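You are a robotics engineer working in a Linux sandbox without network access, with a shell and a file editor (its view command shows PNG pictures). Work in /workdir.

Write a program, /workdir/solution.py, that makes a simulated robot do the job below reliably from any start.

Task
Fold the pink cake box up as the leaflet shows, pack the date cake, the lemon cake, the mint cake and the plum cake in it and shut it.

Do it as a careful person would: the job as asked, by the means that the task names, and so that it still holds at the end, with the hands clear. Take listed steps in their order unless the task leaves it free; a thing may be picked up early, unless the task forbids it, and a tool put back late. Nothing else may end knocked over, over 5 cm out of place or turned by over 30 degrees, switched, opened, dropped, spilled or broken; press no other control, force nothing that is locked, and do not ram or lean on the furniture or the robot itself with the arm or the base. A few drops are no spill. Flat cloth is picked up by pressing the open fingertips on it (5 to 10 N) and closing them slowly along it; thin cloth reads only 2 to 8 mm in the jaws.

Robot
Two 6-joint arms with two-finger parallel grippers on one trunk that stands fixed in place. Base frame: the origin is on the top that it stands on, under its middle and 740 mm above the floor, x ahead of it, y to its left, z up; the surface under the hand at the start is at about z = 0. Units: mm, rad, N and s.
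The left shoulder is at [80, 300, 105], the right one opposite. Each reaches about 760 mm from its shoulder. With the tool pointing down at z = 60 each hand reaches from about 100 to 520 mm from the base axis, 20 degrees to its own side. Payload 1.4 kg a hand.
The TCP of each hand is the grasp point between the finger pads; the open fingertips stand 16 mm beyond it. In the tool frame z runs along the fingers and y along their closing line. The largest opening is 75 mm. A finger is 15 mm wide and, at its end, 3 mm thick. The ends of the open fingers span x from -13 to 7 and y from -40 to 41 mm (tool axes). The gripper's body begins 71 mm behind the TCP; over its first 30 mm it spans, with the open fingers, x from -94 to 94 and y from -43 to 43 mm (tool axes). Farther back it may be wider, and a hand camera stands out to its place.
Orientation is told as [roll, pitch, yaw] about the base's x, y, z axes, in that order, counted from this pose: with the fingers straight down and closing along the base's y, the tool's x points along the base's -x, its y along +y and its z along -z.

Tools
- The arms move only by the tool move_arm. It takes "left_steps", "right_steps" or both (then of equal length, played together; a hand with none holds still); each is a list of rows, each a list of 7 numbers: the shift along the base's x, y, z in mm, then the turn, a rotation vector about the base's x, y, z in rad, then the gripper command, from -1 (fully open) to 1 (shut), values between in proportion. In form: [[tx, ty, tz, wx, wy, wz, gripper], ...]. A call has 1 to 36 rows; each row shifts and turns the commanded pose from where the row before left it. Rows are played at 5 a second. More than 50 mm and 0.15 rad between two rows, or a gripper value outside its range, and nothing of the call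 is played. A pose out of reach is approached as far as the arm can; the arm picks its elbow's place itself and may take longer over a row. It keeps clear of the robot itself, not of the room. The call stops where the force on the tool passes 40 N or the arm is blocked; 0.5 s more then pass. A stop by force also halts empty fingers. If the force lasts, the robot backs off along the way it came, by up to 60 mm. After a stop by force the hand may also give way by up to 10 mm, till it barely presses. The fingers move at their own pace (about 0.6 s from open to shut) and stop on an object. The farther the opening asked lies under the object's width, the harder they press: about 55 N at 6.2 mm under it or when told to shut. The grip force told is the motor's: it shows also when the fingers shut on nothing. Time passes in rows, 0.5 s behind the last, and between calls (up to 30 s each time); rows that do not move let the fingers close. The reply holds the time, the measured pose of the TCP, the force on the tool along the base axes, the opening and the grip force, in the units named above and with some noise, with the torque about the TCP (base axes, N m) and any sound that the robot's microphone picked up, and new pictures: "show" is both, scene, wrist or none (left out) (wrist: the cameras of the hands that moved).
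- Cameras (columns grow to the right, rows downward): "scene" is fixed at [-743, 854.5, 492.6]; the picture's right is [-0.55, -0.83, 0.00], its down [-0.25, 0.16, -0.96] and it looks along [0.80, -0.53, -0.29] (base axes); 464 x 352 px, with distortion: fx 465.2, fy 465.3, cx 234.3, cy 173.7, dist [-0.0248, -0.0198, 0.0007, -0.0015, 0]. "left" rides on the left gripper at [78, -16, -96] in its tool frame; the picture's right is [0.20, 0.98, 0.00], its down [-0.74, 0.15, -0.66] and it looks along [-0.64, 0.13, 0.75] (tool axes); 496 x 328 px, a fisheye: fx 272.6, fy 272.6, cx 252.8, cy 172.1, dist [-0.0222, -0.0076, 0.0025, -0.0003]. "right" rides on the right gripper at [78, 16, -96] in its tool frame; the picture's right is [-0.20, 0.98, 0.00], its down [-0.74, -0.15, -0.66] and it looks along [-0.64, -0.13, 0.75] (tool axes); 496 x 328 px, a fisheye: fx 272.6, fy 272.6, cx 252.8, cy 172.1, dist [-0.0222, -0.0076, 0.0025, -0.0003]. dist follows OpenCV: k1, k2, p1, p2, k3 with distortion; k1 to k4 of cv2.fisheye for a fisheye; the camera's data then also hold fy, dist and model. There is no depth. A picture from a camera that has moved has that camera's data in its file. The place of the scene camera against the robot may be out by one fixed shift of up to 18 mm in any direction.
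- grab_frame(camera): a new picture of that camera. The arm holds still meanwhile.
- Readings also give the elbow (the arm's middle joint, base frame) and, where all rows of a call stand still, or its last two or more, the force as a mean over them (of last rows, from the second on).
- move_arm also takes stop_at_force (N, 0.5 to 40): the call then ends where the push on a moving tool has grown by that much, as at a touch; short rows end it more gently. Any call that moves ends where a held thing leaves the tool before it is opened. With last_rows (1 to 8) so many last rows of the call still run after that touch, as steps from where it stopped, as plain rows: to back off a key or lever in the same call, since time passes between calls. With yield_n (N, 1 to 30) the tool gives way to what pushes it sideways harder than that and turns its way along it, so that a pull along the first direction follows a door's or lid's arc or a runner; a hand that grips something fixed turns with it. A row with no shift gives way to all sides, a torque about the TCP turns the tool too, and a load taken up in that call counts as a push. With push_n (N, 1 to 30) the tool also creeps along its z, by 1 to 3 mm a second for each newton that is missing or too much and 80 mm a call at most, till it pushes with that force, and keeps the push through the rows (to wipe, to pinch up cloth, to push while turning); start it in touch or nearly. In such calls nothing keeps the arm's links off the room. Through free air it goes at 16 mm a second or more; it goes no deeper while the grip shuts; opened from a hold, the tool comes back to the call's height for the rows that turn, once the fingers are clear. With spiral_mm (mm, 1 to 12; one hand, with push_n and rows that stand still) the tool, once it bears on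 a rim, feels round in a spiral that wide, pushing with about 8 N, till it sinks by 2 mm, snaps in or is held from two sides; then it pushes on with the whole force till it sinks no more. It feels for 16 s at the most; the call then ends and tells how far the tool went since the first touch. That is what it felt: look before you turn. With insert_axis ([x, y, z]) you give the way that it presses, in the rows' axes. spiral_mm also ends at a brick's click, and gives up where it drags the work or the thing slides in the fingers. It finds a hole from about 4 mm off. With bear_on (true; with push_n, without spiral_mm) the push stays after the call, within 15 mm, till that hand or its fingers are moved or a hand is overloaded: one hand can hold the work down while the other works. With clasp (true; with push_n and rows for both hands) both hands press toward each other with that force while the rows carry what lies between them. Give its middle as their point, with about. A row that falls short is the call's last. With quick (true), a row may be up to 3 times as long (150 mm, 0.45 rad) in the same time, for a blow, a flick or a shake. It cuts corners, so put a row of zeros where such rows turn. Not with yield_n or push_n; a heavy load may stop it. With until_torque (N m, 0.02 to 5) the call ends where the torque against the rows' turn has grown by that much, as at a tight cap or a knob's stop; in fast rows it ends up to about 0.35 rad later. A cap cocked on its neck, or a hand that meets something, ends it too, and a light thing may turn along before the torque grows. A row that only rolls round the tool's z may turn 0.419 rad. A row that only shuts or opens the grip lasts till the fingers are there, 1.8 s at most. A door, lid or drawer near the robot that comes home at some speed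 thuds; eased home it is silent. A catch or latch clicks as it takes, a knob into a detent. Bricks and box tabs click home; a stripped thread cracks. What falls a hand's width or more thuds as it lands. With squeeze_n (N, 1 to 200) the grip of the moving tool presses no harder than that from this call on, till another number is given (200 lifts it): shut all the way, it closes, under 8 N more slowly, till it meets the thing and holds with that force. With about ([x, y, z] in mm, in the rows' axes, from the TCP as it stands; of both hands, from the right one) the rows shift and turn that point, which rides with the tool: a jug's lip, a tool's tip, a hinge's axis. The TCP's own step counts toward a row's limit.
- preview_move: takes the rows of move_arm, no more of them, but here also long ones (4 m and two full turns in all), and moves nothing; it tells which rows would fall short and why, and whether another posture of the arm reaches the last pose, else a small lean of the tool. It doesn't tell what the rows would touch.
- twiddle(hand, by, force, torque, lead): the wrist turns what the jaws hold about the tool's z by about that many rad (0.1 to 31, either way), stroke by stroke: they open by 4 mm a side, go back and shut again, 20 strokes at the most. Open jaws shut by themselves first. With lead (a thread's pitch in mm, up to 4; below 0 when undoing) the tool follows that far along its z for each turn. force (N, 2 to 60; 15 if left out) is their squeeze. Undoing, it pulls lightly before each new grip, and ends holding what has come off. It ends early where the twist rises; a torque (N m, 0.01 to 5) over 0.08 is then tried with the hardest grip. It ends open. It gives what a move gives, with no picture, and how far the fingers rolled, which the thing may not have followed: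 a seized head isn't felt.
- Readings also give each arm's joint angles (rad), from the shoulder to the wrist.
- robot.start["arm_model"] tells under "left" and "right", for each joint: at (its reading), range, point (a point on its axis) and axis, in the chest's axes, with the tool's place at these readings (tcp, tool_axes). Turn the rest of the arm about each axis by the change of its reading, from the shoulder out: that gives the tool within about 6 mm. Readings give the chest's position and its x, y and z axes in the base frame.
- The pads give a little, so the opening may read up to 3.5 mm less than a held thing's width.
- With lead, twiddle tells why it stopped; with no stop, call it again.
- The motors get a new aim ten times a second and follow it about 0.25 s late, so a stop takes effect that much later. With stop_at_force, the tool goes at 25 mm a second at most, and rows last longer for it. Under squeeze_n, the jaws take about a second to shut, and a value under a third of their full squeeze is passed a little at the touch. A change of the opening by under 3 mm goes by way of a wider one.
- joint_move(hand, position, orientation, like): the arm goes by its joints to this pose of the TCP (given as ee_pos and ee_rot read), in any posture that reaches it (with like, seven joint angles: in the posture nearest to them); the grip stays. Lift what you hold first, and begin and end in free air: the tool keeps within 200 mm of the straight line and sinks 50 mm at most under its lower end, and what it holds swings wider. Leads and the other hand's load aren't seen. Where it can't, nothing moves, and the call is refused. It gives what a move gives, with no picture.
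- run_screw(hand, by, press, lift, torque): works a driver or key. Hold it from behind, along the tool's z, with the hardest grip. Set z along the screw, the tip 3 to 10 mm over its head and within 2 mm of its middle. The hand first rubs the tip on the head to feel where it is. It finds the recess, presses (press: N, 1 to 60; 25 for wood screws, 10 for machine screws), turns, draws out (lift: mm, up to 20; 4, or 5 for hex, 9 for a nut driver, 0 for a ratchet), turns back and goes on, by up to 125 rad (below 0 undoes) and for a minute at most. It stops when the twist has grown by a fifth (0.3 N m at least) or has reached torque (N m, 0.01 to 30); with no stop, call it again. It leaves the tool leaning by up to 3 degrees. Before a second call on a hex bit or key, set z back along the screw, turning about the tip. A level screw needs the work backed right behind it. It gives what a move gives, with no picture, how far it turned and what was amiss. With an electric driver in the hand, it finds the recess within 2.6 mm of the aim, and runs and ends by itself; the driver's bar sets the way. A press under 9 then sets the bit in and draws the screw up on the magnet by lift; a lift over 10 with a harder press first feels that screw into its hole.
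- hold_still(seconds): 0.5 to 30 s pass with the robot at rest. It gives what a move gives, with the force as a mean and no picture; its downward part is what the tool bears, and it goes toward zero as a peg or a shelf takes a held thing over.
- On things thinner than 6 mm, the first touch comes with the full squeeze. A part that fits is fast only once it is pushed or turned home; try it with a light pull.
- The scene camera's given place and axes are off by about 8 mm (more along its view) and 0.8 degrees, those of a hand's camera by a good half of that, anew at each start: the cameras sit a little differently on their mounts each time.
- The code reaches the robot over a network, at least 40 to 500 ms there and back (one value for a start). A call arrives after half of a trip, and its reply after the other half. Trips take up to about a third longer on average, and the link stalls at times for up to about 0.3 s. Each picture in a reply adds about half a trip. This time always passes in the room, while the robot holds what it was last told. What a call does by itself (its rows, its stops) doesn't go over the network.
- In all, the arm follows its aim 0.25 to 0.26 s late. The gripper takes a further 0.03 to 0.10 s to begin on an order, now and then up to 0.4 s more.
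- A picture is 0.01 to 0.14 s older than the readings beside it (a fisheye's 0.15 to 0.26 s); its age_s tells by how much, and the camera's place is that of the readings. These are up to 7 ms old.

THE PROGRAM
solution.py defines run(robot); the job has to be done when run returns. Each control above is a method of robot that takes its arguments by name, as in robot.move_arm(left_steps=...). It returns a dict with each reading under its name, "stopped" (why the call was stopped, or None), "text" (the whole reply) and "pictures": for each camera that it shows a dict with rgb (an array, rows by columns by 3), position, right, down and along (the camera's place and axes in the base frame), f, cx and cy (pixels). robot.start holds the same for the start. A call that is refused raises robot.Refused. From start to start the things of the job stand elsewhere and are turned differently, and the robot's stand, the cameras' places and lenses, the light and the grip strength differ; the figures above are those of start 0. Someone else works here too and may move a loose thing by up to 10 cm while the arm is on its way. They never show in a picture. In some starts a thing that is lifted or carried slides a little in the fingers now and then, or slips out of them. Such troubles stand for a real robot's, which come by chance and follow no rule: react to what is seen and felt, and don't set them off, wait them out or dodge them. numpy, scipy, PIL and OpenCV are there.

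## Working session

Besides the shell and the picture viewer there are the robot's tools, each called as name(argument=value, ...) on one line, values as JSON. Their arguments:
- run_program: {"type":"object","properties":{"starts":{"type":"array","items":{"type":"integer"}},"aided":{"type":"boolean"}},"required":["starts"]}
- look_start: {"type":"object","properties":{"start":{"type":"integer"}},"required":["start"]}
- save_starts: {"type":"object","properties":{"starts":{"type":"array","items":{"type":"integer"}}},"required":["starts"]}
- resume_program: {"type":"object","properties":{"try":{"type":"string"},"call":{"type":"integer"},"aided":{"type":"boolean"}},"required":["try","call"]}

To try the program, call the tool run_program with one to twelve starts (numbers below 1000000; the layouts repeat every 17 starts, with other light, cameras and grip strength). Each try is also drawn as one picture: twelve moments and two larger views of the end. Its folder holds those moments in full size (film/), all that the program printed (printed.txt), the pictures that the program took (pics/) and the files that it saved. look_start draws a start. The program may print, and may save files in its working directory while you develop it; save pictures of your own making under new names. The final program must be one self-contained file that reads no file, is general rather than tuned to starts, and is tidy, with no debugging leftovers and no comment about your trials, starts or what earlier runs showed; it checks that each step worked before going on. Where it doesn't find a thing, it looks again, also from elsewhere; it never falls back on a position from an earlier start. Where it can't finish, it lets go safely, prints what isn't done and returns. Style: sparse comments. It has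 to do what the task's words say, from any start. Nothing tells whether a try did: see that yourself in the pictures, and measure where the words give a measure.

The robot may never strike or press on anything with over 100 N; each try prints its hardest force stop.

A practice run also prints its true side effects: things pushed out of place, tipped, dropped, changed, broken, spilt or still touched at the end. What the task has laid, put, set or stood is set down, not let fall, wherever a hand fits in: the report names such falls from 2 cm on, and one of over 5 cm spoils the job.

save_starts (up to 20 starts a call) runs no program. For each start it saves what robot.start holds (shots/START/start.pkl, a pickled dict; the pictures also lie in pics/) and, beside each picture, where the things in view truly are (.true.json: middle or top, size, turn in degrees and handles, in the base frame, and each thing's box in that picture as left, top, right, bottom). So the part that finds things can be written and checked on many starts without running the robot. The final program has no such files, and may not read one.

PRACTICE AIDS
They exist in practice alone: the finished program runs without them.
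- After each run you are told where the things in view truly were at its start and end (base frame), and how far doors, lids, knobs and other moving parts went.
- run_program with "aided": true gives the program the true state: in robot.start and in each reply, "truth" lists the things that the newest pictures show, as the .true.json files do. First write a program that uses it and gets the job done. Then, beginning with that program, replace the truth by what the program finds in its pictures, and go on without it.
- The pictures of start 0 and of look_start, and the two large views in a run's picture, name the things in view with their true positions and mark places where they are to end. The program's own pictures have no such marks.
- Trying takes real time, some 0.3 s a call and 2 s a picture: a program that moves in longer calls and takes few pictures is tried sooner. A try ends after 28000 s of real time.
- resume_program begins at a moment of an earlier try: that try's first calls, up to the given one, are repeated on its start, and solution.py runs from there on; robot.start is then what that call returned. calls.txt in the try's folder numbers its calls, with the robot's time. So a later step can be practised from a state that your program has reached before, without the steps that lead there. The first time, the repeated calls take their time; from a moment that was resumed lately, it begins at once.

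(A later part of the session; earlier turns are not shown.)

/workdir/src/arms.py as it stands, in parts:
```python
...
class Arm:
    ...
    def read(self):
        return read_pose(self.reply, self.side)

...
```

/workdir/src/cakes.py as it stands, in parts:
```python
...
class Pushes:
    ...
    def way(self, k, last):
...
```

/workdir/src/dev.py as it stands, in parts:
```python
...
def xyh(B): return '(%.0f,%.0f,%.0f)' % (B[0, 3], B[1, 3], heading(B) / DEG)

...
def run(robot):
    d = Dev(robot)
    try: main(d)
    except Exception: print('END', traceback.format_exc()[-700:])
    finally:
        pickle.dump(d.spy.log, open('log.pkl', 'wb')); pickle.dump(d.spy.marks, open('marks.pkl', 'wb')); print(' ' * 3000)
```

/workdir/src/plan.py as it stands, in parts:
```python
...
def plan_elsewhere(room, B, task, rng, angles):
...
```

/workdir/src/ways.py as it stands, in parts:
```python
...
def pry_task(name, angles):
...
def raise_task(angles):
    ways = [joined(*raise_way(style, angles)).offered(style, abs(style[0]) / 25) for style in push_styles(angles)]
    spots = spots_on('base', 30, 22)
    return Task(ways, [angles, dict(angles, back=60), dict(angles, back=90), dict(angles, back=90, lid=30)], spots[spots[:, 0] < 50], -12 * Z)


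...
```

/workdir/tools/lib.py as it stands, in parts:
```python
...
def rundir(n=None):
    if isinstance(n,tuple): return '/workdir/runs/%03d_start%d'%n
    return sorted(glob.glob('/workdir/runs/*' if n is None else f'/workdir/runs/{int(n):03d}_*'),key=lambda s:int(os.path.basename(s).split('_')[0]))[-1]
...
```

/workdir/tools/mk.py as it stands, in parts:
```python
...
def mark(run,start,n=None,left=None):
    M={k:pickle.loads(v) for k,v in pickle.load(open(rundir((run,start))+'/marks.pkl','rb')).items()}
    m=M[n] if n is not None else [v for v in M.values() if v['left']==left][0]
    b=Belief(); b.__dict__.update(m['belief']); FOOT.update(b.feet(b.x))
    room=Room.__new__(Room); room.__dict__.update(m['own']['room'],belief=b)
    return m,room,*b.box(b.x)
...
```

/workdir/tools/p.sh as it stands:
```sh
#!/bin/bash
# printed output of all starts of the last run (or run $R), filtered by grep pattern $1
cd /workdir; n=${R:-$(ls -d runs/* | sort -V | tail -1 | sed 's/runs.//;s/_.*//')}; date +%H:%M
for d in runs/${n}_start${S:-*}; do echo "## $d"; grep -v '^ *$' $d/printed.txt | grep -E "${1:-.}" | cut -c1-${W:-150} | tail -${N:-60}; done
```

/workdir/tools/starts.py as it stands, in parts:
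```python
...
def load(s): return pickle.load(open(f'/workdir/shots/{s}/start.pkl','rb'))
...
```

```bash
cd /workdir && for r in 121 122 123 124; do R=$r N=600 tools/p.sh | awk '/^##/{print; f=0} /DONE fold_flap tuck/{f=1;next} /DONE fold_back/{f=0} f' | grep -E "^##|plan fold_back.*hold|slide|TROUBLE|see.*back [0-9-]+\(" | sed 's/ h0\.[0-9]//; s/d([^)]*)//; s/\[.fold_back.*//' | tr -s ' ' | tr '\n' '|' | sed 's/## runs\//\n/g' | sed 's/plan fold_back//g; s/#[0-9]* see . 0\.[0-9]* ([^)]*)//g' | cut -c1-420; done; diff <(sed -n '/^def push_way/,/^def guide_way/p' /tmp/src_122/ways.py) <(sed -n '/^def push_way/,/^def guide_way/p' src/ways.py)
```

```text
121_start*|

122_start0| #389 see l 0.74 h1.8 (425,7,-15) back 23(-2~7)|  back 23(-0~1)| slide (423,6,-16) -> (447,7,-19)|  23s (447,8,-20) right 55 (40, 15) 90 -2 hold [34. 26.]|  back 22(+20~2)?|
122_start10|  back -0(+26~2)?| slide (377,253,38) -> (375,272,38)|  17s (376,269,37) right 30 (70, 45) -90 10 hold [ 34. -51.]|  back 24(+24~2)?|
122_start12|
122_start13| slide (271,-120,-75) -> (261,-104,-81)|  top 83(+8~0) back 20(+0~1)|  34s (265,-109,-80) left -30 (40, 15) 90 8 hold [34. 0.]|  top 83(+7~0) back 20(-9~2)?|  top 83(+7~0) back 21(-0~1)| slide (271,-108,-79) -> (266,-147,-79)|  50s (266,-148,-79) left -30 (65, 20) 90 9 hold [ 34. -26.]|  top 83(+7~0) back 19(+31~2)? lid 13(-9~3)|
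122_start14|  back -0(+24~1)?| slide (377,142,44) -> (384,140,39)|  25s (381,137,39) right 55 (65, 20) -90 10 hold [34. 26.]|  back 23(+20~2)?|
122_start16|
122_start2|  back 26(+1~2)| slide (355,133,43) -> (362,144,41)| slide (364,142,41) -> (392,131,35)| slide (389,130,34) -> (412,109,31)|  70s (415,106,31) right 0 (40, 15) 90 8 hold [34. 26.]| #396 see r 0.68 h1.1 (416,107,31) back 24(+24~3)?|  back 24(+25~1)?|
122_start20|  back 21(-0~2)|  2s (330,-80,-63) left -30 (40, 15) 90 10 hold [ 34. -51.]|  back 21(+25~2)?|
122_start32|
122_start33|
122_start4|
122_start5| #334 see l 0.88 h2.4 (458,97,18) back 6(+11~10)|  back 6(-1~1)| #342 see l 0.72 h2.8 (455,99,18) back 24(-0~11)|  back 24(-0~1)| slide (458,101,19) -> (448,110,16)|  69s (449,112,16) right 30 (40, 15) 90 4 hold [34. 26.]|  back 23(+26~2)?|

123_start15|
123_start16|  back 23(-0~2)| slide (393,86,27) -> (417,114,30)| slide (410,115,29) -> (410,123,32)|  33s (409,123,31) right 55 (70, 45) -90 10 hold [34. 26.]|  back 21(+27~2)?|

124_start18|  top 81(+9~0) inner 98(-7~0) back 25(-0~1)| slide (344,184,50) -> (336,186,58)|  15s (330,185,58) right 30 (70, 45) -90 6 hold [11. 26.]|  top 81(+9~0) inner 98(-7~0) back 24(+25~2)?|
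124_start23| slide (243,152,90) -> (241,128,93)|  back 25(-1~1)| slide (245,128,91) -> (242,159,90)|  23s (242,159,89) right 0 (65, 20) -90 10 hold [34. -0.]| #454 see r 0.78 h1.4 (242,159,89) back 24(+22~2)?|  back 24(+25~1)?|
124_start24|  back -0(+24~1)?| slide (400,31,21) -> (407,75,17)|  10s (399,78,16) right 80 (65, 20) -90 8 hold [34. 26.]|  back 23(-13~1)?|  36s (396,73,15) right 80 (70, 45) -90 9 hold [ 34. -52.]|  back 23(-21~2)?|
124_start25|  back -0(+27~1)?| slide (379,111,33) -> (372,199,30)|  20s (371,200,30) right 55 (70, 45) -90 10 hold [ 34. -52.]| TROUBLE #381 the right arm finds no free route | #386 see l 0.80 h1.3 (372,198,30) back 25(+0~2) lid 0(+7~5)?|  back 25(+0~1) lid -1(+1~1)| slide (369,200,30) -> (355,214,33)|  12s (355,216,33) right 55 (70, 45) -90 10 hold [ 34. -51.]| TROUBLE #394 the right arm finds no free route | #399 s
124_start26|  top 81(+9~0) inner 98(-8~0) back -0(+27~1)?| slide (382,101,31) -> (399,177,31)| slide (392,177,31) -> (391,190,31)|  33s (390,192,30) right 55 (70, 45) -90 9 hold [ 34. -52.]|  top 81(+9~0) inner 98(-8~0) back 24(+25~2)? tuck 81(+8~1)|
124_start28|  back -0(+27~1)?| slide (373,101,31) -> (411,49,30)| slide (400,53,30) -> (439,74,30)|  58s (436,77,30) left -30 (65, 20) -90 -1 hold [ 34. -26.]| TROUBLE #349 on the left, the arm would meet the robot's body |  back 24(-0~1) lid -2(+2~1)|  33s (441,77,30) left -30 (65, 20) -90 -1 hold [ 34. -26.]| TROUBLE #369 on the left, the arm would meet the robot's body |  back 24(-0~1) lid -2(+2~1)|  31s (443,77,3
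124_start29|  back 25(+1~1)| slide (393,66,26) -> (422,135,26)| slide (419,134,25) -> (419,152,27)|  31s (416,151,26) right 55 (70, 45) -90 4 hold [ 34. -52.]|  back 23(+24~2)?|
124_start30| slide (339,-74,-66) -> (335,-57,-68)|  back 18(-0~1)| slide (340,-64,-67) -> (326,-138,-67)|  11s (331,-136,-67) left -30 (65, 20) 90 9 hold [34. 26.]|  back 18(+31~3)?|
124_start38|  back 26(+0~1)|
124_start49|  top 80(+10~0) inner 99(-9~0) back -0(+27~1)?| slide (391,49,29) -> (392,79,27)|  13s (385,82,27) right 80 (65, 20) -90 9 hold [34. -0.]|  top 80(+10~0) inner 99(-9~0) back 25(-15~2)?|
124_start50|  back 25(+0~2)| slide (375,91,38) -> (385,118,35)|  10s (387,118,35) right 55 (65, 20) -90 10 hold [34. 26.]|  back 24(+26~2)?|
124_start67|  back 23(-0~2)| slide (401,70,25) -> (405,72,16)|  11s (402,74,16) right 80 (65, 20) -90 8 hold [34. 26.]|  back 22(-10~1)?|  28s (400,71,15) right 80 (70, 45) -90 7 hold [ 34. -52.]|  back 22(-17~1)? wing- 80(+14~2)|
27c27,29
< PUSHES = list(product((0, 30, -30, 55, -55, 80, -80), ((70, 45), (65, 20), (40, 15)), (0, 90, -90)))
---
> def push_styles(angles):
>     tilts = [pair for pair in ((70, 45), (65, 20), (40, 15)) if pair[0] + angles['back'] + angles['lid'] > 80]
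>     return product((0, 30, -30, 55, -55, 80, -80), tilts, (0, 90, -90))
31c33
<     ways = [joined(*raise_way(style, angles)).offered(style, abs(style[0]) / 25) for style in PUSHES]
---
>     ways = [joined(*raise_way(style, angles)).offered(style, abs(style[0]) / 25) for style in push_styles(angles)]grep: runs/121_start*/printed.txt: No such file or directory
```

```bash
cd /workdir && ls runs/124_start24/film runs/124_start24/pics | tail -32 | tr '\n' ' '; cat tools/v.py; cat /tmp/c1.py; R=124 S=49 N=600 tools/p.sh | awk '/DONE fold_flap tuck/{f=1} f' | head -14
```

```text
323_left.json 323_left.png 328_right.json 328_right.png 332_right.json 332_right.png 336_right.json 336_right.png 340_left.json 340_left.png 342_left.json 342_left.png 347_left.json 347_left.png 356_left.json 356_left.png 361_left.json 361_left.png 365_left.json 365_left.png 367_left.json 367_left.png 370_left.json 370_left.png 374_right.json 374_right.png 378_right.json 378_right.png 384_right.json 384_right.png 388_right.json 388_right.png """v.py run start n1 n2 ... : pictures with the posterior overlay (n+'p': prior, n+'r': raw)"""
import sys
exec(open('/workdir/tools/kept.py').read())
def entries(run,start): return {r['n']:r for r in log((run,start)) if r.get('pictures')}
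def sight_at(r):
    k=r['keep']; v=View.__new__(View); v.__dict__.update(k['view'])
    s=Sight(v,k['side'],k['q'],k['seat'],75,np.array([[0,0,-500.,1]])); s.range=k['range']; return s
def belief_at(r,which='post'):
    b=Belief(); b.__dict__.update(pickle.loads(r['keep'][which])); FOOT.update(b.feet(b.x)); return b
if __name__=='__main__' and len(sys.argv)>3:
    E=entries(int(sys.argv[1]),int(sys.argv[2])); ims=[]
    for a in sys.argv[3:]:
        r=E[int(a.strip('pr'))]
        if 'keep' in r and 'post' in r['keep'] and a[-1]!='r': ims.append(overlay(sight_at(r),belief_at(r,'prior' if a[-1]=='p' else 'post'),a))
        else:
            im=bgr(list(r['pictures'].values())[0]['rgb']).astype(float); im=cv2.resize(np.clip(im*150/np.percentile(im.max(-1),70),0,255).astype(np.uint8),(496,328)); cv2.putText(im,a,(3,320),0,.42,(0,255,255),1); ims.append(im)
    ims=[cv2.resize(i,(496,328)) for i in ims]
    sheet(ims,min(len(ims),3 if len(ims)!=4 else 2),k=float(os.environ.get('K',1)))
exec(open('/workdir/tools/lib.py').read())
r,s,a,b=map(int,sys.argv[1:5])
for e in log((r,s)):
    if a<=e['n']<=b and e['call']=='move_arm':
        h='left' if 'left_steps' in e['kw'] else 'right'; T=read_pose(e,h); rows=np.array(e['kw'][h+'_steps'])
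        print(e['n'],h[0],len(rows),'cmd',rows[:,:3].sum(0).round(),'tip',apply(T,TIP).round(),'tilt %.0f'%(np.arccos(-T[2,2])/DEG),'F',np.round(e[h+'_ft_force']),'q',inverse(h,T,RECKONED)[0].round(2),(e['stopped'] or '')[:40])
        if e['stopped'] and len(sys.argv)>5: print(np.cumsum(rows[:,:3],0).round())
DONE fold_flap tuck #318 t1038 cpu152 {'top': 80, 'inner': 99, 'bear+': 95, 'bear-': 95, 'wing-': 94, 'wing+': 96, 'tuck': 69}
  plan fold_back 0s (391,46,30) left z[ 0.  -0.3 -0.9] x[ 0.   0.9 -0.3] 62 25 
   #322 see l 0.74 h0.4 (394,47,30) d(0,-1,-0.6) top 80(+10~0) inner 99(-8~0)
   #326 see l 0.75 h0.4 (393,46,29) d(2,0,-0.7) top 80(+10~0) inner 99(-9~0) back -0(+27~1)?
 again fold_back back #326 t1074 cpu155 
   #328 see l 0.91 h0.3 (393,46,29) d(-0,3,-0.2) top 80(+10~0) inner 99(-9~0)
  slide (391,49,29) -> (392,79,27)
   #330 see l 0.91 h0.3 (388,79,26) d(-2,4,0.6) top 80(+10~0) inner 99(-9~0)
  plan fold_back 13s (385,82,27) right 80 (65, 20) -90 9 hold [34. -0.]
   #334 see r 0.66 h0.4 (388,79,26) d(-4,6,1.6) top 80(+10~0) inner 99(-9~0)
   #338 see r 0.78 h0.5 (380,76,27) d(-3,-2,0.3) top 80(+10~0) inner 99(-9~0) back 25(-15~2)?
 again fold_back back #338 t1132 cpu170 
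DONE fold_back back #338 t1132 cpu170 {'top': 80, 'inner': 99, 'bear+': 94, 'back': 25, 'bear-': 95, 'wing-': 94, 'wing+': 96, 'tuck': 68}
   #341 see l 0.00 h1.8 (391,86,29) d(-17,-5,-1.7) top 80(+10~0) lid 35(+14~2)
```

View /workdir/runs/124_start24/film.png

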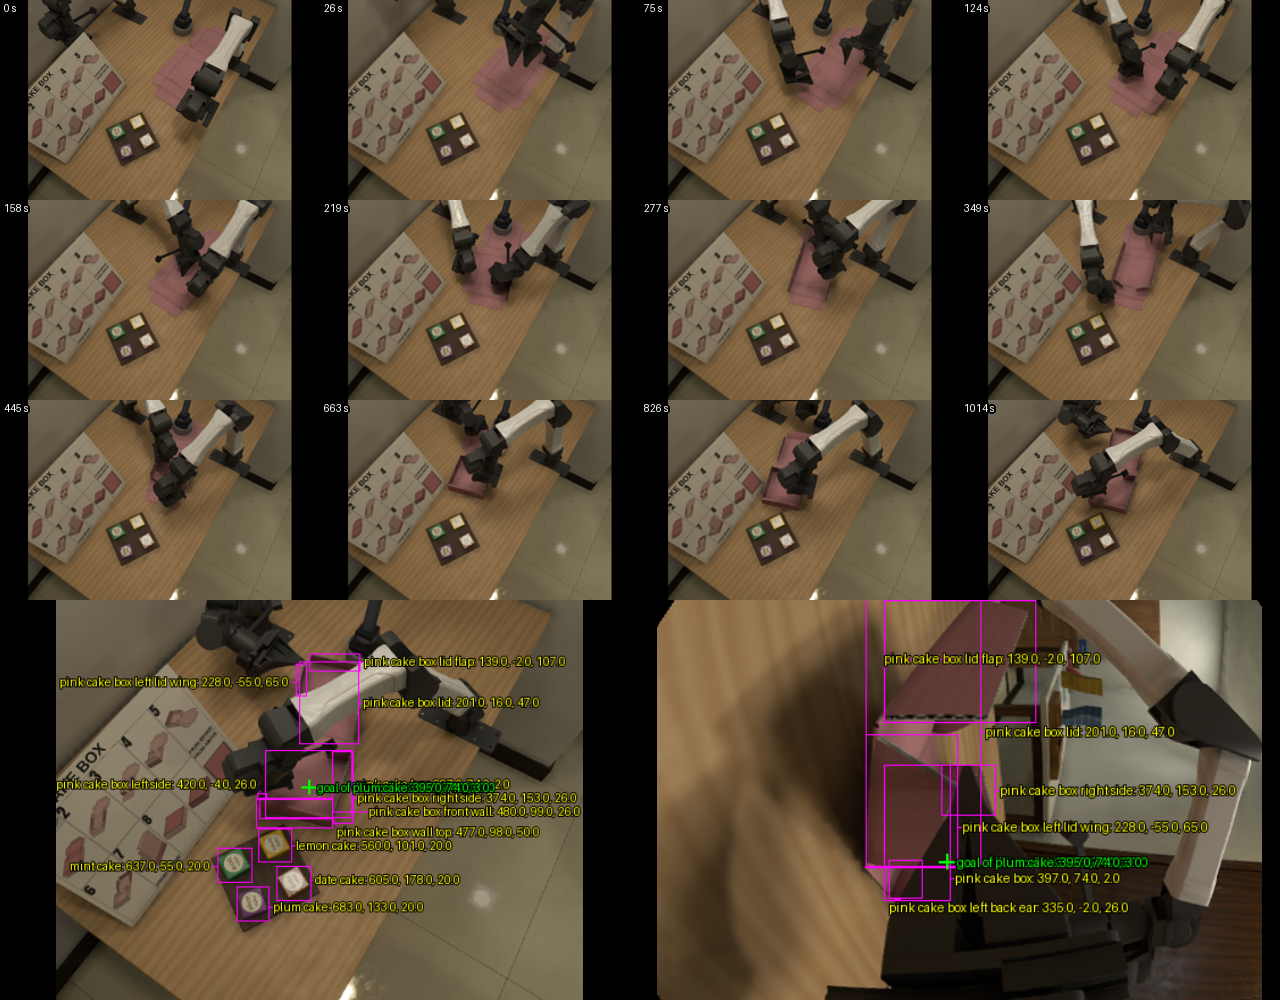

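```bash
cd /workdir && cat tools/tr.py; cat tools/lib.py; cat tools/mk.py; B=1 python3 tools/tr.py 124 49 331 338; R=124 S=50 N=600 tools/p.sh | awk '/DONE fold_flap tuck/{f=1} f' | head -12; cat src/arms.py
```

```text
"""tr.py run start a b : readings between calls a and b, fingertips in the believed box frame"""
import sys
exec(open('/workdir/tools/kept.py').read())
np.set_printoptions(precision=0,suppress=True)
L=log((int(sys.argv[1]),int(sys.argv[2]))); a,b=int(sys.argv[3]),int(sys.argv[4]); bel=Belief(); names=sys.argv[5:]
I=lambda v:'('+','.join('%.0f'%x for x in v)+')'
for r in L:
    if 'keep' in r and 'post' in r['keep']: bel.__dict__.update(pickle.loads(r['keep']['post'])); FOOT.update(bel.feet(bel.x))
    if not a<=r['n']<=b: continue
    B,ang=bel.box(bel.x)
    if r['call']=='grab_frame':
        k={PARTS[t['name'][14:]]:t['now'] for t in r.get('truth',[]) if 'now' in t}
        print(r['n'],'pic',r['kw']['camera'][0],xyh(B),*['%s %.0f/%.0f'%(n,k.get(n,np.nan),ang[n]) for n in names]); continue
    o=[]
    for h in SIGN:
        if h+'_steps' in r['kw'] or r['call']=='hold_still' or 'B' in os.environ:
            q=inverse(h,read_pose(r,h),RECKONED)[0]; T=forward(h,q+sag(h,q)+bel.offsets(h))[0]
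            o+=[h[0],len(r['kw'].get(h+'_steps',[])),I(apply(inv(B)@T,TIP)),'F',I(-B[:3,:3].T@r[h+'_ft_force']),'o%.0f'%r[h+'_opening']]
    print(r['n'],r['call'][:4],*o,(r['stopped'] or '')[:60],'click'*('click' in r['text']))
import sys,pickle,glob,json,os
sys.path.insert(0,'/workdir/tools')
from mont import mont
import starts
for _f in open('/workdir/src/LIB').read().split(): exec(compile(open(f'/workdir/src/{_f}.py').read(),_f+'.py','exec'))
_bi=Belief.__init__
def _init(b,st=None):
    _bi(b,st or {h:vec(0,.435,1.292,1.421,1.564,0) for h in SIGN})
    if st is None: b.levers={h:(0*a,c) for h,(a,c) in b.levers.items()}
Belief.__init__=_init
np.set_printoptions(precision=2,suppress=True,linewidth=170)
def rundir(n=None):
    if isinstance(n,tuple): return '/workdir/runs/%03d_start%d'%n
    return sorted(glob.glob('/workdir/runs/*' if n is None else f'/workdir/runs/{int(n):03d}_*'),key=lambda s:int(os.path.basename(s).split('_')[0]))[-1]
def log(n=None): return pickle.load(open(rundir(n)+'/log.pkl','rb'))
def bgr(a): return np.ascontiguousarray(a[...,::-1])
LEAF={6:(560,-160,175),13:(220,-560,120),15:(675,-134,174)}
def layout(s):
    T=starts.truth(s); t=T['pink cake box']; B=flat(*t['centre'][:2],(t['yaw']-90)*DEG)
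    t=T.get('cake box leaflet'); l=(*t['centre'][:2],t['yaw']) if t else LEAF[s]
    c=np.array([T[n+' cake']['centre'] for n in('date','lemon','mint','plum')]); m=c.mean(0); v=c[0]-m
    b=Belief(); b.stir(0,B)
    d=starts.load(s); hands=np.vstack([vec(*d[h+'_ee_pos'])+40*CORNERS for h in SIGN])
    things={n:pose(9*Z)@flat(*T[n+' cake']['centre'][:2],T[n+' cake']['yaw']*DEG) for n in FLAVOURS}
    return Room(dict(things,table=np.zeros((0,3)),leaflet=flat(l[0],l[1],l[2]*DEG),board=flat(m[0],m[1],np.arctan2(v[1],v[0])+np.pi/4)),b,hands),B
ALL=[0,1,2,20,4,5,6,7,8,9,10,11,12,13,14,15,16]
def xyh(B): return '(%d,%d,%d)'%(B[0,3],B[1,3],heading(B)/DEG)

def why(room, side, B, way):
    """the limiting terms of ease for one way"""
    keys=way.keys(); T=B@keys.poses(); op=keys.openings(); F=np.array([w['force'] for w in keys.points])@B[:3,:3].T
    q,reach=inverse(side,T); tips=T[:,:3,3]+T[:,:3,:3]@TIP; J=jacobian(side,q,tips)[...,:3]; bend=dot(J,F[:,None])/STIFFNESS
    P=spheres(side,q,op); lim=np.minimum(q-Q_LO,Q_HI-q)
    return dict(reach=round(200*reach.min()),joint=int(lim.min(0).argmin()),jl=round(200*lim.min()),leaf=round((from_leaflet(P,room.leaflet)-8-RADII).min()),room=np.min(room.gaps(P,True),-1).round(),defl=round(3*(98-norm((J*bend[...,None]).sum(-2))).min()))
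FOLDED=dict({n:0 for n in PANELS},**{n:90 for n in('side+','side-','fear+','fear-','bear+','bear-','front','top','inner')})
FLAPPED=dict(FOLDED,**{'wing+':75,'wing-':75,'tuck':88})
exec(open('/workdir/tools/kept.py').read())
def mark(run,start,n=None,left=None):
    M={k:pickle.loads(v) for k,v in pickle.load(open(rundir((run,start))+'/marks.pkl','rb')).items()}
    m=M[n] if n is not None else [v for v in M.values() if v['left']==left][0]
    b=Belief(); b.__dict__.update(m['belief']); FOOT.update(b.feet(b.x))
    room=Room.__new__(Room); room.__dict__.update(m['own']['room'],belief=b)
    return m,room,*b.box(b.x)
def widened(rs,room):
    S=[s for s in kept(rs) if s.n<33]
    pts=table_round(room.home,S,room.belief)
    from scipy.spatial import HalfspaceIntersection as HI
    room.table,room.air=(ConvexHull(np.vstack([HI(e,vec(200,-50)).intersections,pts[:,:2]])).equations for e in (room.table,room.air))
    return pts
331 move l 8 (33,-3,64) F (0,0,-2) o0 r 0 (-244,-308,94) F (-0,-0,1) o0  
332 move l 12 (35,5,1) F (-1,1,-16) o0 r 0 (-244,-308,94) F (-1,-0,-0) o0  
333 move l 0 (34,5,1) F (-1,1,-16) o0 r 10 (-274,-94,73) F (-0,-0,-0) o0  
334 pic r (381,82,27)
335 move l 0 (30,11,1) F (2,-1,-14) o0 r 34 (-29,-19,170) F (2,2,-2) o0  
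336 hold l 0 (30,11,1) F (1,-2,-16) o0 r 0 (-28,-20,170) F (2,1,-2) o0  
337 move l 0 (28,6,1) F (1,-2,-16) o0 r 24 (-232,-75,145) F (2,-2,-1) o0  
338 pic r (378,72,27)
DONE fold_flap tuck #354 t1045 cpu103 {'bear+': 95, 'wing+': 95, 'bear-': 95, 'wing-': 92, 'tuck': 73}
  plan fold_back 0s (375,87,39) left z[ 0.  -0.3 -0.9] x[ 0.   0.9 -0.3] 62 25 
   #358 see l 0.77 h0.4 (377,86,39) d(2,2,-0.7)
   #362 see l 0.80 h0.4 (376,88,38) d(2,3,-0.6) back 25(+0~2)
 again fold_back back #362 t1083 cpu108 
   #364 see l 0.91 h0.3 (376,88,38) d(1,3,-0.3)
  slide (375,91,38) -> (385,118,35)
   #366 see l 0.92 h0.3 (391,115,35) d(-2,5,-0.4)
  plan fold_back 10s (387,118,35) right 55 (65, 20) -90 10 hold [34. 26.]
   #370 see r 0.63 h0.5 (391,115,35) d(-6,3,0.0)
   #374 see r 0.70 h0.6 (391,115,35) d(-4,-0,0.2) back 24(+26~2)?
 again fold_back back #374 t1138 cpu120 


TIP = vec(1.3, 0, 16)
WIDE = 75.0


class Trouble(Exception):
    """A step did not go as planned."""


class Slip(Trouble):
    """The jaws have lost what they held."""


class Barred(Trouble):
    """The robot has held an arm back from itself."""


class Blocked(Trouble):
    """An arm has fallen too far behind its command, though it touches nothing."""


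class Stuck(Trouble):
    """There is no place for the box where the hands can do a task."""


class Way:
    """Waypoints of a fingertip (finger 1 or -1 along the tool's y, 0 for the middle), each with the force it is to exert."""

    def __init__(self, R=None, opening=0.0, finger=0, points=()):
        self.points, self.cost, self.style = list(points), 0.0, None
        self.last = self.points[-1] if self.points else dict(R=R, opening=opening, finger=finger, shut=False, speed=30.0)

    def __getitem__(self, part):
        return Way(points=self.points[part])

    def offered(self, style, cost=0.0):
        self.style, self.cost = style, cost
        return self

    def keys(self):
        """The few waypoints that stand for all of them."""
        spots = np.array([np.r_[apply(tool_pose(w), -80 * Z), w['p'], 3 * w['force']] for w in self.points])
        chosen, gaps = [0], norm(spots - spots[0])
        while gaps.max() > 28:
            chosen.append(gaps.argmax())
            gaps = np.minimum(gaps, norm(spots - spots[chosen[-1]]))
        return Way(points=[self.points[i] for i in sorted(chosen)])

    def to(self, p=None, force=(0, 0, 0), **changes):
        self.last = dict(self.last, force=vec(*force), **changes)
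        if p is not None:
            self.last['p'] = vec(*p)
        self.points.append(self.last)
        return self

    def placed(self, T, extra=0.0):
        R = T[:3, :3]
        return Way(points=[dict(w, p=apply(T, w['p']), R=R @ w['R'], force=R @ w['force'] + extra) for w in self.points])

    def poses(self):
        return np.array([tool_pose(w) for w in self.points])

    def openings(self):
        return np.array([w['opening'] for w in self.points])


def joined(*ways):
    return Way(points=[w for way in ways for w in way.points])


def tool_pose(w):
    return pose(w['p'] - w['R'] @ (TIP + Y * w['finger'] * w['opening'] / 2), w['R'])


def waypoint(T, opening, finger=0):
    return Way(T[:3, :3], opening, finger).to(apply(T, TIP + Y * finger * opening / 2)).last


def row_between(A, B):
    return np.r_[B[:3, 3] - A[:3, 3], rotvec(B[:3, :3] @ A[:3, :3].T)]


class Arm:
    """One soft arm: keeps track of its commanded pose and leads it so that the fingertip goes where it should."""

    def __init__(self, robot, side, belief):
        self.robot, self.side, self.belief, self.reply = robot, side, belief, robot.start
        self.other, self.asked, self.view = None, self.opening, View(robot.start['pictures'][side])
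        self.laden, self.clicks = False, 0
        self.seat = self.mount = inv(self.read) @ self.view.T
        self.forget()

    def forget(self):
        self.command, self.lead = self.read, np.zeros(6)
        self.at = waypoint(self.T, self.opening)

    @property
    def read(self):
        return read_pose(self.reply, self.side)

    def reckon(self, T):
        return inverse(self.side, T, RECKONED)[0]

    def bent(self, read):
        """The joint angles at a pose as read, with the bending that the motors do not sense."""
        q = self.reckon(read)
        return q + sag(self.side, q) - UNREAD_GIVE * (self.reckon(self.command) - q)

    @property
    def q(self):
        return self.bent(self.read) + self.belief.offsets(self.side)

    @property
    def T(self):
        return forward(self.side, self.q)[0]

    @property
    def opening(self):
        return self.reply[self.side + '_opening']

    @property
    def force(self):
        return -vec(*self.reply[self.side + '_ft_force'])

    @property
    def miss(self):
        return self.tip(self.at['finger']) - self.at['p']

    def heard(self, reply):
        self.clicks += reply['text'].count('click')
        return reply

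    def wait(self, seconds):
        self.heard(self.robot.hold_still(seconds=seconds))

    def tip(self, finger=0):
        return apply(self.T, TIP + Y * finger * self.opening / 2)

    def follow(self, way, **options):
        fine = []
        for index, w in enumerate(way.points):
            a = dict(waypoint(tool_pose(self.at), self.at['opening'], w['finger']), force=self.at['force'])
            turn = rotvec(w['R'] @ a['R'].T)
            n = int(max(norm(w['p'] - a['p']) / w['speed'], norm(turn) / 0.13, norm(w['force'] - a['force']) / 6,
                        abs(w['opening'] - a['opening']) / 20)) + 1
            s, drop = 0, max(a['p'][2] - w['p'][2], 1e-3)
            while s < 0.999:
                gentle = max(3.5, 0.5 * (a['p'][2] - s * drop - 10))
                s = min(s + 1 / n, s + gentle / drop, 1)
                fine.append(dict(w, index=index, R=rot(s * turn) @ a['R'], **{k: a[k] + s * (w[k] - a[k]) for k in ('p', 'opening', 'force')}))
            self.at = w
        q = inverse(self.side, np.array([tool_pose(w) for w in fine]))[0]
        J = jacobian(self.side, q, np.array([w['p'] for w in fine]))[..., :3]
        load = dot(J, np.array([w['force'] for w in fine])[:, None]) / STIFFNESS
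        try:
            self.play(q, load, [0 if w['shut'] else w['opening'] for w in fine], **options)
        finally:
            self.rest = way[fine[self.reached]['index']:]

    def settle(self):
        """Adds to the force until the fingertip stands where it should; returns what was added."""
        before = self.at['force']
        for _ in range(3):
            if norm(self.miss) < 2.5:
                break
            J = jacobian(self.side, self.q, self.at['p'])[:, :3]
            more = np.linalg.solve(J.T @ (J / STIFFNESS[:, None]), -self.miss)
            self.follow(Way(points=[dict(self.at, force=self.at['force'] + more * min(1, 4 / norm(more)))]))
        return self.at['force'] - before

    def swing(self, postures, opening, **options):
        """Straight in joint space through the postures."""
        q = [inverse(self.side, tool_pose(self.at))[0], *postures]
        self.at = waypoint(forward(self.side, q[-1])[0], opening)
        self.play(np.array(q[1:]), np.zeros((len(postures), 6)), [opening] * len(postures), **options)
        self.regain()

    def play(self, postures, loads, openings, **options):
        rows, commands, ends = [], [self.command], []
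        before, aim = self.q, self.reckon(self.command)
        for q, load, opening in zip(postures, loads, openings):
            self.lead = np.clip(self.lead + (q - before) * 3, -FRICTION_LAG, FRICTION_LAG)
            goal = q - self.belief.offsets(self.side) - sag(self.side, q) + (1 + UNREAD_GIVE) * load + self.lead
            goal = np.clip(goal, Q_LO + 0.01, Q_HI - 0.01)
            goal[1:4] += max(0.42 - goal[2], 0) * vec(-0.5, 1, -0.5)
            if self.laden or abs(opening - self.asked) > 3.3 or opening in (0, WIDE):
                self.asked = 0 if self.laden else opening
            n = 1
            while True:
                chain = [commands[-1], *forward(self.side, np.linspace(aim, goal, n + 1)[1:], RECKONED)[0]]
                steps = np.array([row_between(A, B) for A, B in zip(chain, chain[1:])])
                excess = max(norm(steps[:, :3]).max() / 46, norm(steps[:, 3:]).max() / 0.147)
                if excess <= 1:
                    break
                n = max(n + 1, int(n * excess))
            rows += [[*map(float, step), float(np.clip(1 - 2 * self.asked / WIDE, -1, 1))] for step in steps]
            commands += chain[1:]
            before, aim, self.reached = q, goal, len(ends)
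            ends.append(len(rows))
        for i in range(0, len(rows), 36):
            start = self.read
            self.reply = self.other.reply = self.heard(self.robot.move_arm(**{self.side + '_steps': rows[i:i + 36]}, **options))
            refusal = re.search(r'row (\d+): (the arm would meet[^;]*); short by ([\d.]+) mm', self.reply['text'])
            why = self.reply['stopped']
            if why:
                row = re.search(r'row (\d+)', why)
                self.reached = np.searchsorted(ends, i + int(row[1] if row else 1))
                self.forget()
                self.other.forget()
                raise (Slip if 'left the tool' in why else Blocked if 'blocked' in why and 'outside' not in why else Trouble)(f'the {self.side} arm was {why}')
            if refusal:
                k, force = i + int(refusal[1]), self.at['force']
                self.forget()
                self.command = blend(commands[k], commands[k - 1], min(float(refusal[3]) / (norm(vec(*rows[k - 1][:3])) + 0.1), 1))
                self.at = dict(self.at, force=force)
                raise Barred(f'on the {self.side}, {refusal[2]}')
            self.track(commands[i], commands[min(i + 36, len(rows))], start)

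    def track(self, first, last, start):
        """The robot may have dropped a loaded command before the call; the motors' torque tells."""
        wrench = np.r_[self.force, -1000 * vec(*self.reply[self.side + '_moment'])]
        q = self.reckon(self.read)
        felt = forward(self.side, q + jacobian(self.side, q) @ wrench / STIFFNESS, RECKONED)[0][:3, 3]
        dropped = pose(last[:3, 3] - first[:3, 3] + start[:3, 3], last[:3, :3] @ first[:3, :3].T @ start[:3, :3])
        self.command = dropped if norm(felt - last[:3, 3]) > 25 + norm(felt - dropped[:3, 3]) else last

    def regain(self):
        """In free air the readings tell where the command lies."""
        self.command = forward(self.side, self.reckon(self.read) + self.lead, RECKONED)[0]
```

```bash
cd /workdir && cat src/kin.py | sed -n 1,175p; cat > /tmp/d1.py <<'E'
exec(open('/workdir/tools/mk.py').read())
import cProfile,pstats,resource
M={k:pickle.loads(v) for k,v in pickle.load(open(rundir((124,28))+'/marks.pkl','rb')).items()}
print({k:v['left'] for k,v in M.items()})
def go():
    m,room,B,ang=mark(124,28,n=329); t=time.time()
    p=plan_elsewhere(room,B,raise_task(ang),np.random.default_rng(0),ang); print(p.score,xyh(p.B),p.way.style,time.time()-t)
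    m,room,B,ang=mark(124,28,left=17); t=time.time()
    p=plan_elsewhere(room,B,pry_task('side+',ang),np.random.default_rng(0),ang); print(p.score,xyh(p.B),time.time()-t)
cProfile.run('go()','/tmp/prof'); pstats.Stats('/tmp/prof').sort_stats('cumtime').print_stats(24)
print(resource.getrusage(resource.RUSAGE_SELF).ru_maxrss/1e3,'MB')
E
python3 /tmp/d1.py | cut -c1-130 | grep -v "^$"
```

```text
import re
import time
from contextlib import suppress
from itertools import product

import numpy as np
import cv2
from scipy import ndimage
from scipy.optimize import least_squares
from scipy.spatial import ConvexHull
from scipy.spatial.transform import Rotation

DEG = np.pi / 180
X, Y, Z = np.eye(3)
DOWN = np.diag([-1.0, 1.0, -1.0])
SIGN = {'left': 1, 'right': -1}
OTHER = {'left': 'right', 'right': 'left'}


def vec(*v):
    return np.array(v, float)


def unit(v):
    v = np.asarray(v, float)
    return v / np.linalg.norm(v)


def wrap(a):
    return (a + np.pi) % (2 * np.pi) - np.pi


def rot(v):
    return cv2.Rodrigues(np.asarray(v, float))[0]


def rotvec(R):
    return Rotation.from_matrix(R).as_rotvec()


def pose(p=(0, 0, 0), R=None):
    T = np.eye(4)
    T[:3, 3] = p
    if R is not None:
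        T[:3, :3] = R
    return T


def inv(T):
    return pose(-T[:3, :3].T @ T[:3, 3], T[:3, :3].T)


def apply(T, p):
    return np.asarray(p, float) @ np.swapaxes(T[..., :3, :3], -1, -2) + (T[:3, 3] if T.ndim == 2 else T[..., None, :3, 3])


def turn_about(point, v):
    R = rot(v)
    return pose(point - R @ point, R)


def frame(z, y):
    z = unit(z)
    y = unit(y - z * np.dot(y, z))
    return np.column_stack([np.cross(y, z), y, z])


def blend(A, B, s):
    R = rot(s * rotvec(B[:3, :3] @ A[:3, :3].T)) @ A[:3, :3]
    return pose(A[:3, 3] + s * (B[:3, 3] - A[:3, 3]), R)


def flat(x, y, yaw):
    T = np.tile(np.eye(4), np.shape(yaw) + (1, 1))
    T[..., 0, 0] = T[..., 1, 1] = np.cos(yaw)
    T[..., 0, 1], T[..., 1, 0], T[..., 0, 3], T[..., 1, 3] = -np.sin(yaw), np.sin(yaw), x, y
    return T


def heading(T):
    return np.arctan2(T[..., 1, 0], T[..., 0, 0])


def dot(a, b):
    return np.einsum('...i,...i', a, b)


def norm(a):
    return np.sqrt(dot(a, a))


Q_LO = vec(-2.58, -1.535, 0.30, -1.535, 0.035, -2.059)
Q_HI = vec(3.01, 2.059, 3.054, 1.535, 3.106, 2.059)
UPPER, FORE, FORE_RISE, WRIST, HAND, HAND_OFFSET = 264.0, 245.0, 60.0, 74.0, 166.3, 44.0
# Where the arms' feet stand by the robot's own reckoning, and by what the cameras have told so far
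RECKONED = {side: vec(60, 300 * s, 105) for side, s in SIGN.items()}
FOOT = dict(RECKONED)
STIFFNESS = vec(80, 80, 80, 10, 10, 10) * 1000
UNREAD_GIVE = 0.115
FRICTION_LAG = vec(0.4, 0.65, 0.65, 0.45, 0.5, 0.45) * DEG


def forward(side, q, feet=FOOT):
    """Tool poses, joint points and joint axes for any array of joint angles."""
    s = SIGN[side]
    q = np.moveaxis(np.asarray(q, float), -1, 0)[..., None]
    out = np.cos(q[0]) * X - s * np.sin(q[0]) * Y
    across = np.cos(q[0]) * Y + s * np.sin(q[0]) * X

    def link(angle):
        return np.sin(angle) * out + np.cos(angle) * Z

    fore, last = q[1] + q[2], q[1] + q[2] + q[3]
    shoulder = feet[side] + 20 * out
    elbow = shoulder + UPPER * link(q[1])
    wrist = elbow + FORE * link(fore) + FORE_RISE * link(fore - np.pi / 2)
    hand = wrist + WRIST * link(last)
    up = link(last - np.pi / 2)
    z = np.sin(q[4]) * link(last) - s * np.cos(q[4]) * across
    level = s * np.cos(q[4]) * link(last) + np.sin(q[4]) * across
    x = -np.cos(q[5]) * up - s * np.sin(q[5]) * level
    y = np.cos(q[5]) * level - s * np.sin(q[5]) * up
    T = np.zeros(z.shape[:-1] + (4, 4))
    T[..., :3, :] = np.stack([x, y, z, hand + HAND * z + HAND_OFFSET * x], -1)
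    T[..., 3, 3] = 1
    return (T, np.stack([shoulder - 20 * out, shoulder, elbow, wrist, hand, hand], -2),
            np.stack([0 * z - s * Z, across, across, across, s * up, -s * z], -2))


def inverse(side, T, feet=FOOT):
    """Joint angles for tool poses and their least distance (rad) from a limit; negative if out of reach."""
    s = SIGN[side]
    x, y, z, p = np.moveaxis(T[..., :3, :], -1, 0)
    hand = p - HAND * z - HAND_OFFSET * x - feet[side]
    az = np.arctan2(hand[..., 1], hand[..., 0])
    cos, sin = np.cos(az)[..., None], np.sin(az)[..., None]
    out, across = cos * X + sin * Y, cos * Y - sin * X
    pitch = np.pi / 2 - np.arctan2(dot(z, out), -z[..., 2])
    swing = np.arcsin(np.clip(dot(z, across), -1, 1))
    up = out * np.sin(pitch)[..., None] + Z * np.cos(pitch)[..., None]
    roll = np.arctan2(dot(y, up), -dot(x, up))
    r, h = dot(hand, out) - 20 - WRIST * np.cos(pitch), hand[..., 2] + WRIST * np.sin(pitch)
    fore, d = np.hypot(FORE, FORE_RISE), np.hypot(r, h)
    bend = np.arccos(np.clip((d * d - UPPER ** 2 - fore ** 2) / (2 * UPPER * fore), -1, 0.98))
    q2 = np.arctan2(r, h) - np.arctan2(fore * np.sin(bend), UPPER + fore * np.cos(bend))
    q3 = bend + np.arctan2(FORE_RISE, FORE)
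    q = np.stack([-s * az, q2, q3, pitch - q2 - q3 + np.pi / 2, np.pi / 2 + s * swing, -s * roll], -1)
    return q, np.minimum(np.minimum(q - Q_LO, Q_HI - q).min(-1), (UPPER + fore - 6 - d) / 50)


def jacobian(side, q, point=None):
    T, points, axes = forward(side, q)
    point = T[..., :3, 3] if point is None else point
    return np.concatenate([np.cross(axes, point[..., None, :] - points), axes], -1)


def read_pose(reply, side):
    return pose(reply[side + '_ee_pos'], Rotation.from_euler('xyz', reply[side + '_ee_rot']).as_matrix() @ DOWN)


def sag(side, q):
    """How far the hand's weight bends the joints beyond their readings."""
    return jacobian(side, q, apply(forward(side, q)[0], vec(-40, 0, -125)))[:, 2] * -14 * UNREAD_GIVE / STIFFNESS


def climb(score, start, spread, rounds=9, tries=400, keep=12):
    """Random search that narrows round by round; score takes rows of values and the width of the search (1 at first)."""
    rng, pool = np.random.default_rng(0), np.atleast_2d(start)
    for width in 0.62 ** np.arange(rounds):
        pool = np.vstack([pool, rng.choice(pool, tries) + rng.normal(size=(tries, pool.shape[1])) * spread * width])
        scores = score(pool, width)
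        pool = pool[np.argsort(-scores)[:keep]]
    return pool[0], scores.max()
{32: 17, 63: 16, 96: 15, 106: 14, 115: 13, 126: 12, 143: 11, 181: 10, 232: 10, 248: 9, 281: 8, 321: 7, 329: 7, 354: 7, 374: 7, 388
-1.199266660153685 (429,96,32) (-30, (65, 20), -90) 6.998375654220581
20.079261468878734 (284,221,10) 0.960402250289917
Wed Dec 23 11:58:27 2026    /tmp/prof
         2937694 function calls (2937682 primitive calls) in 7.966 seconds
   Ordered by: cumulative time
   List reduced from 299 to 24 due to restriction <24>
   ncalls  tottime  percall  cumtime  percall filename:lineno(function)
        1    0.000    0.000    7.968    7.968 {built-in method builtins.exec}
        1    0.000    0.000    7.968    7.968 <string>:1(<module>)
        1    0.002    0.002    7.968    7.968 /tmp/d1.py:5(go)
        2    0.001    0.000    7.761    3.880 plan.py:128(plan_elsewhere)
        9    0.009    0.001    4.766    0.530 plan.py:83(options)
      795    0.037    0.000    4.643    0.006 plan.py:36(way_ease)
      874    0.065    0.000    4.355    0.005 plan.py:16(ease)
      341    0.022    0.000    2.476    0.007 room.py:122(gaps)
     4386    1.161    0.000    1.865    0.000 room.py:32(from_segment)
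    27521    1.670    0.000    1.670    0.000 {method 'reduce' of 'numpy.ufunc' objects}
       11    0.001    0.000    1.507    0.137 plan.py:11(room_at)
       49    0.009    0.000    1.482    0.030 room.py:128(for_box)
    15028    0.005    0.000    1.461    0.000 {method 'max' of 'numpy.ndarray' objects}
     3635    0.354    0.000    1.319    0.000 room.py:37(from_block)
      682    0.023    0.000    1.312    0.002 room.py:52(from_body)
      390    0.048    0.000    1.087    0.003 room.py:63(from_leaflet)
    34550    0.038    0.000    0.996    0.000 kin.py:84(dot)
      390    0.102    0.000    0.959    0.002 room.py:116(from_goods)
    34550    0.935    0.000    0.935    0.000 {built-in method numpy._core._multiarray_umath.c_einsum}
       38    0.005    0.000    0.880    0.023 plan.py:166(plan_slide)
    21067    0.194    0.000    0.836    0.000 kin.py:88(norm)
      341    0.002    0.000    0.760    0.002 room.py:124(<lambda>)
608.7 MB
```

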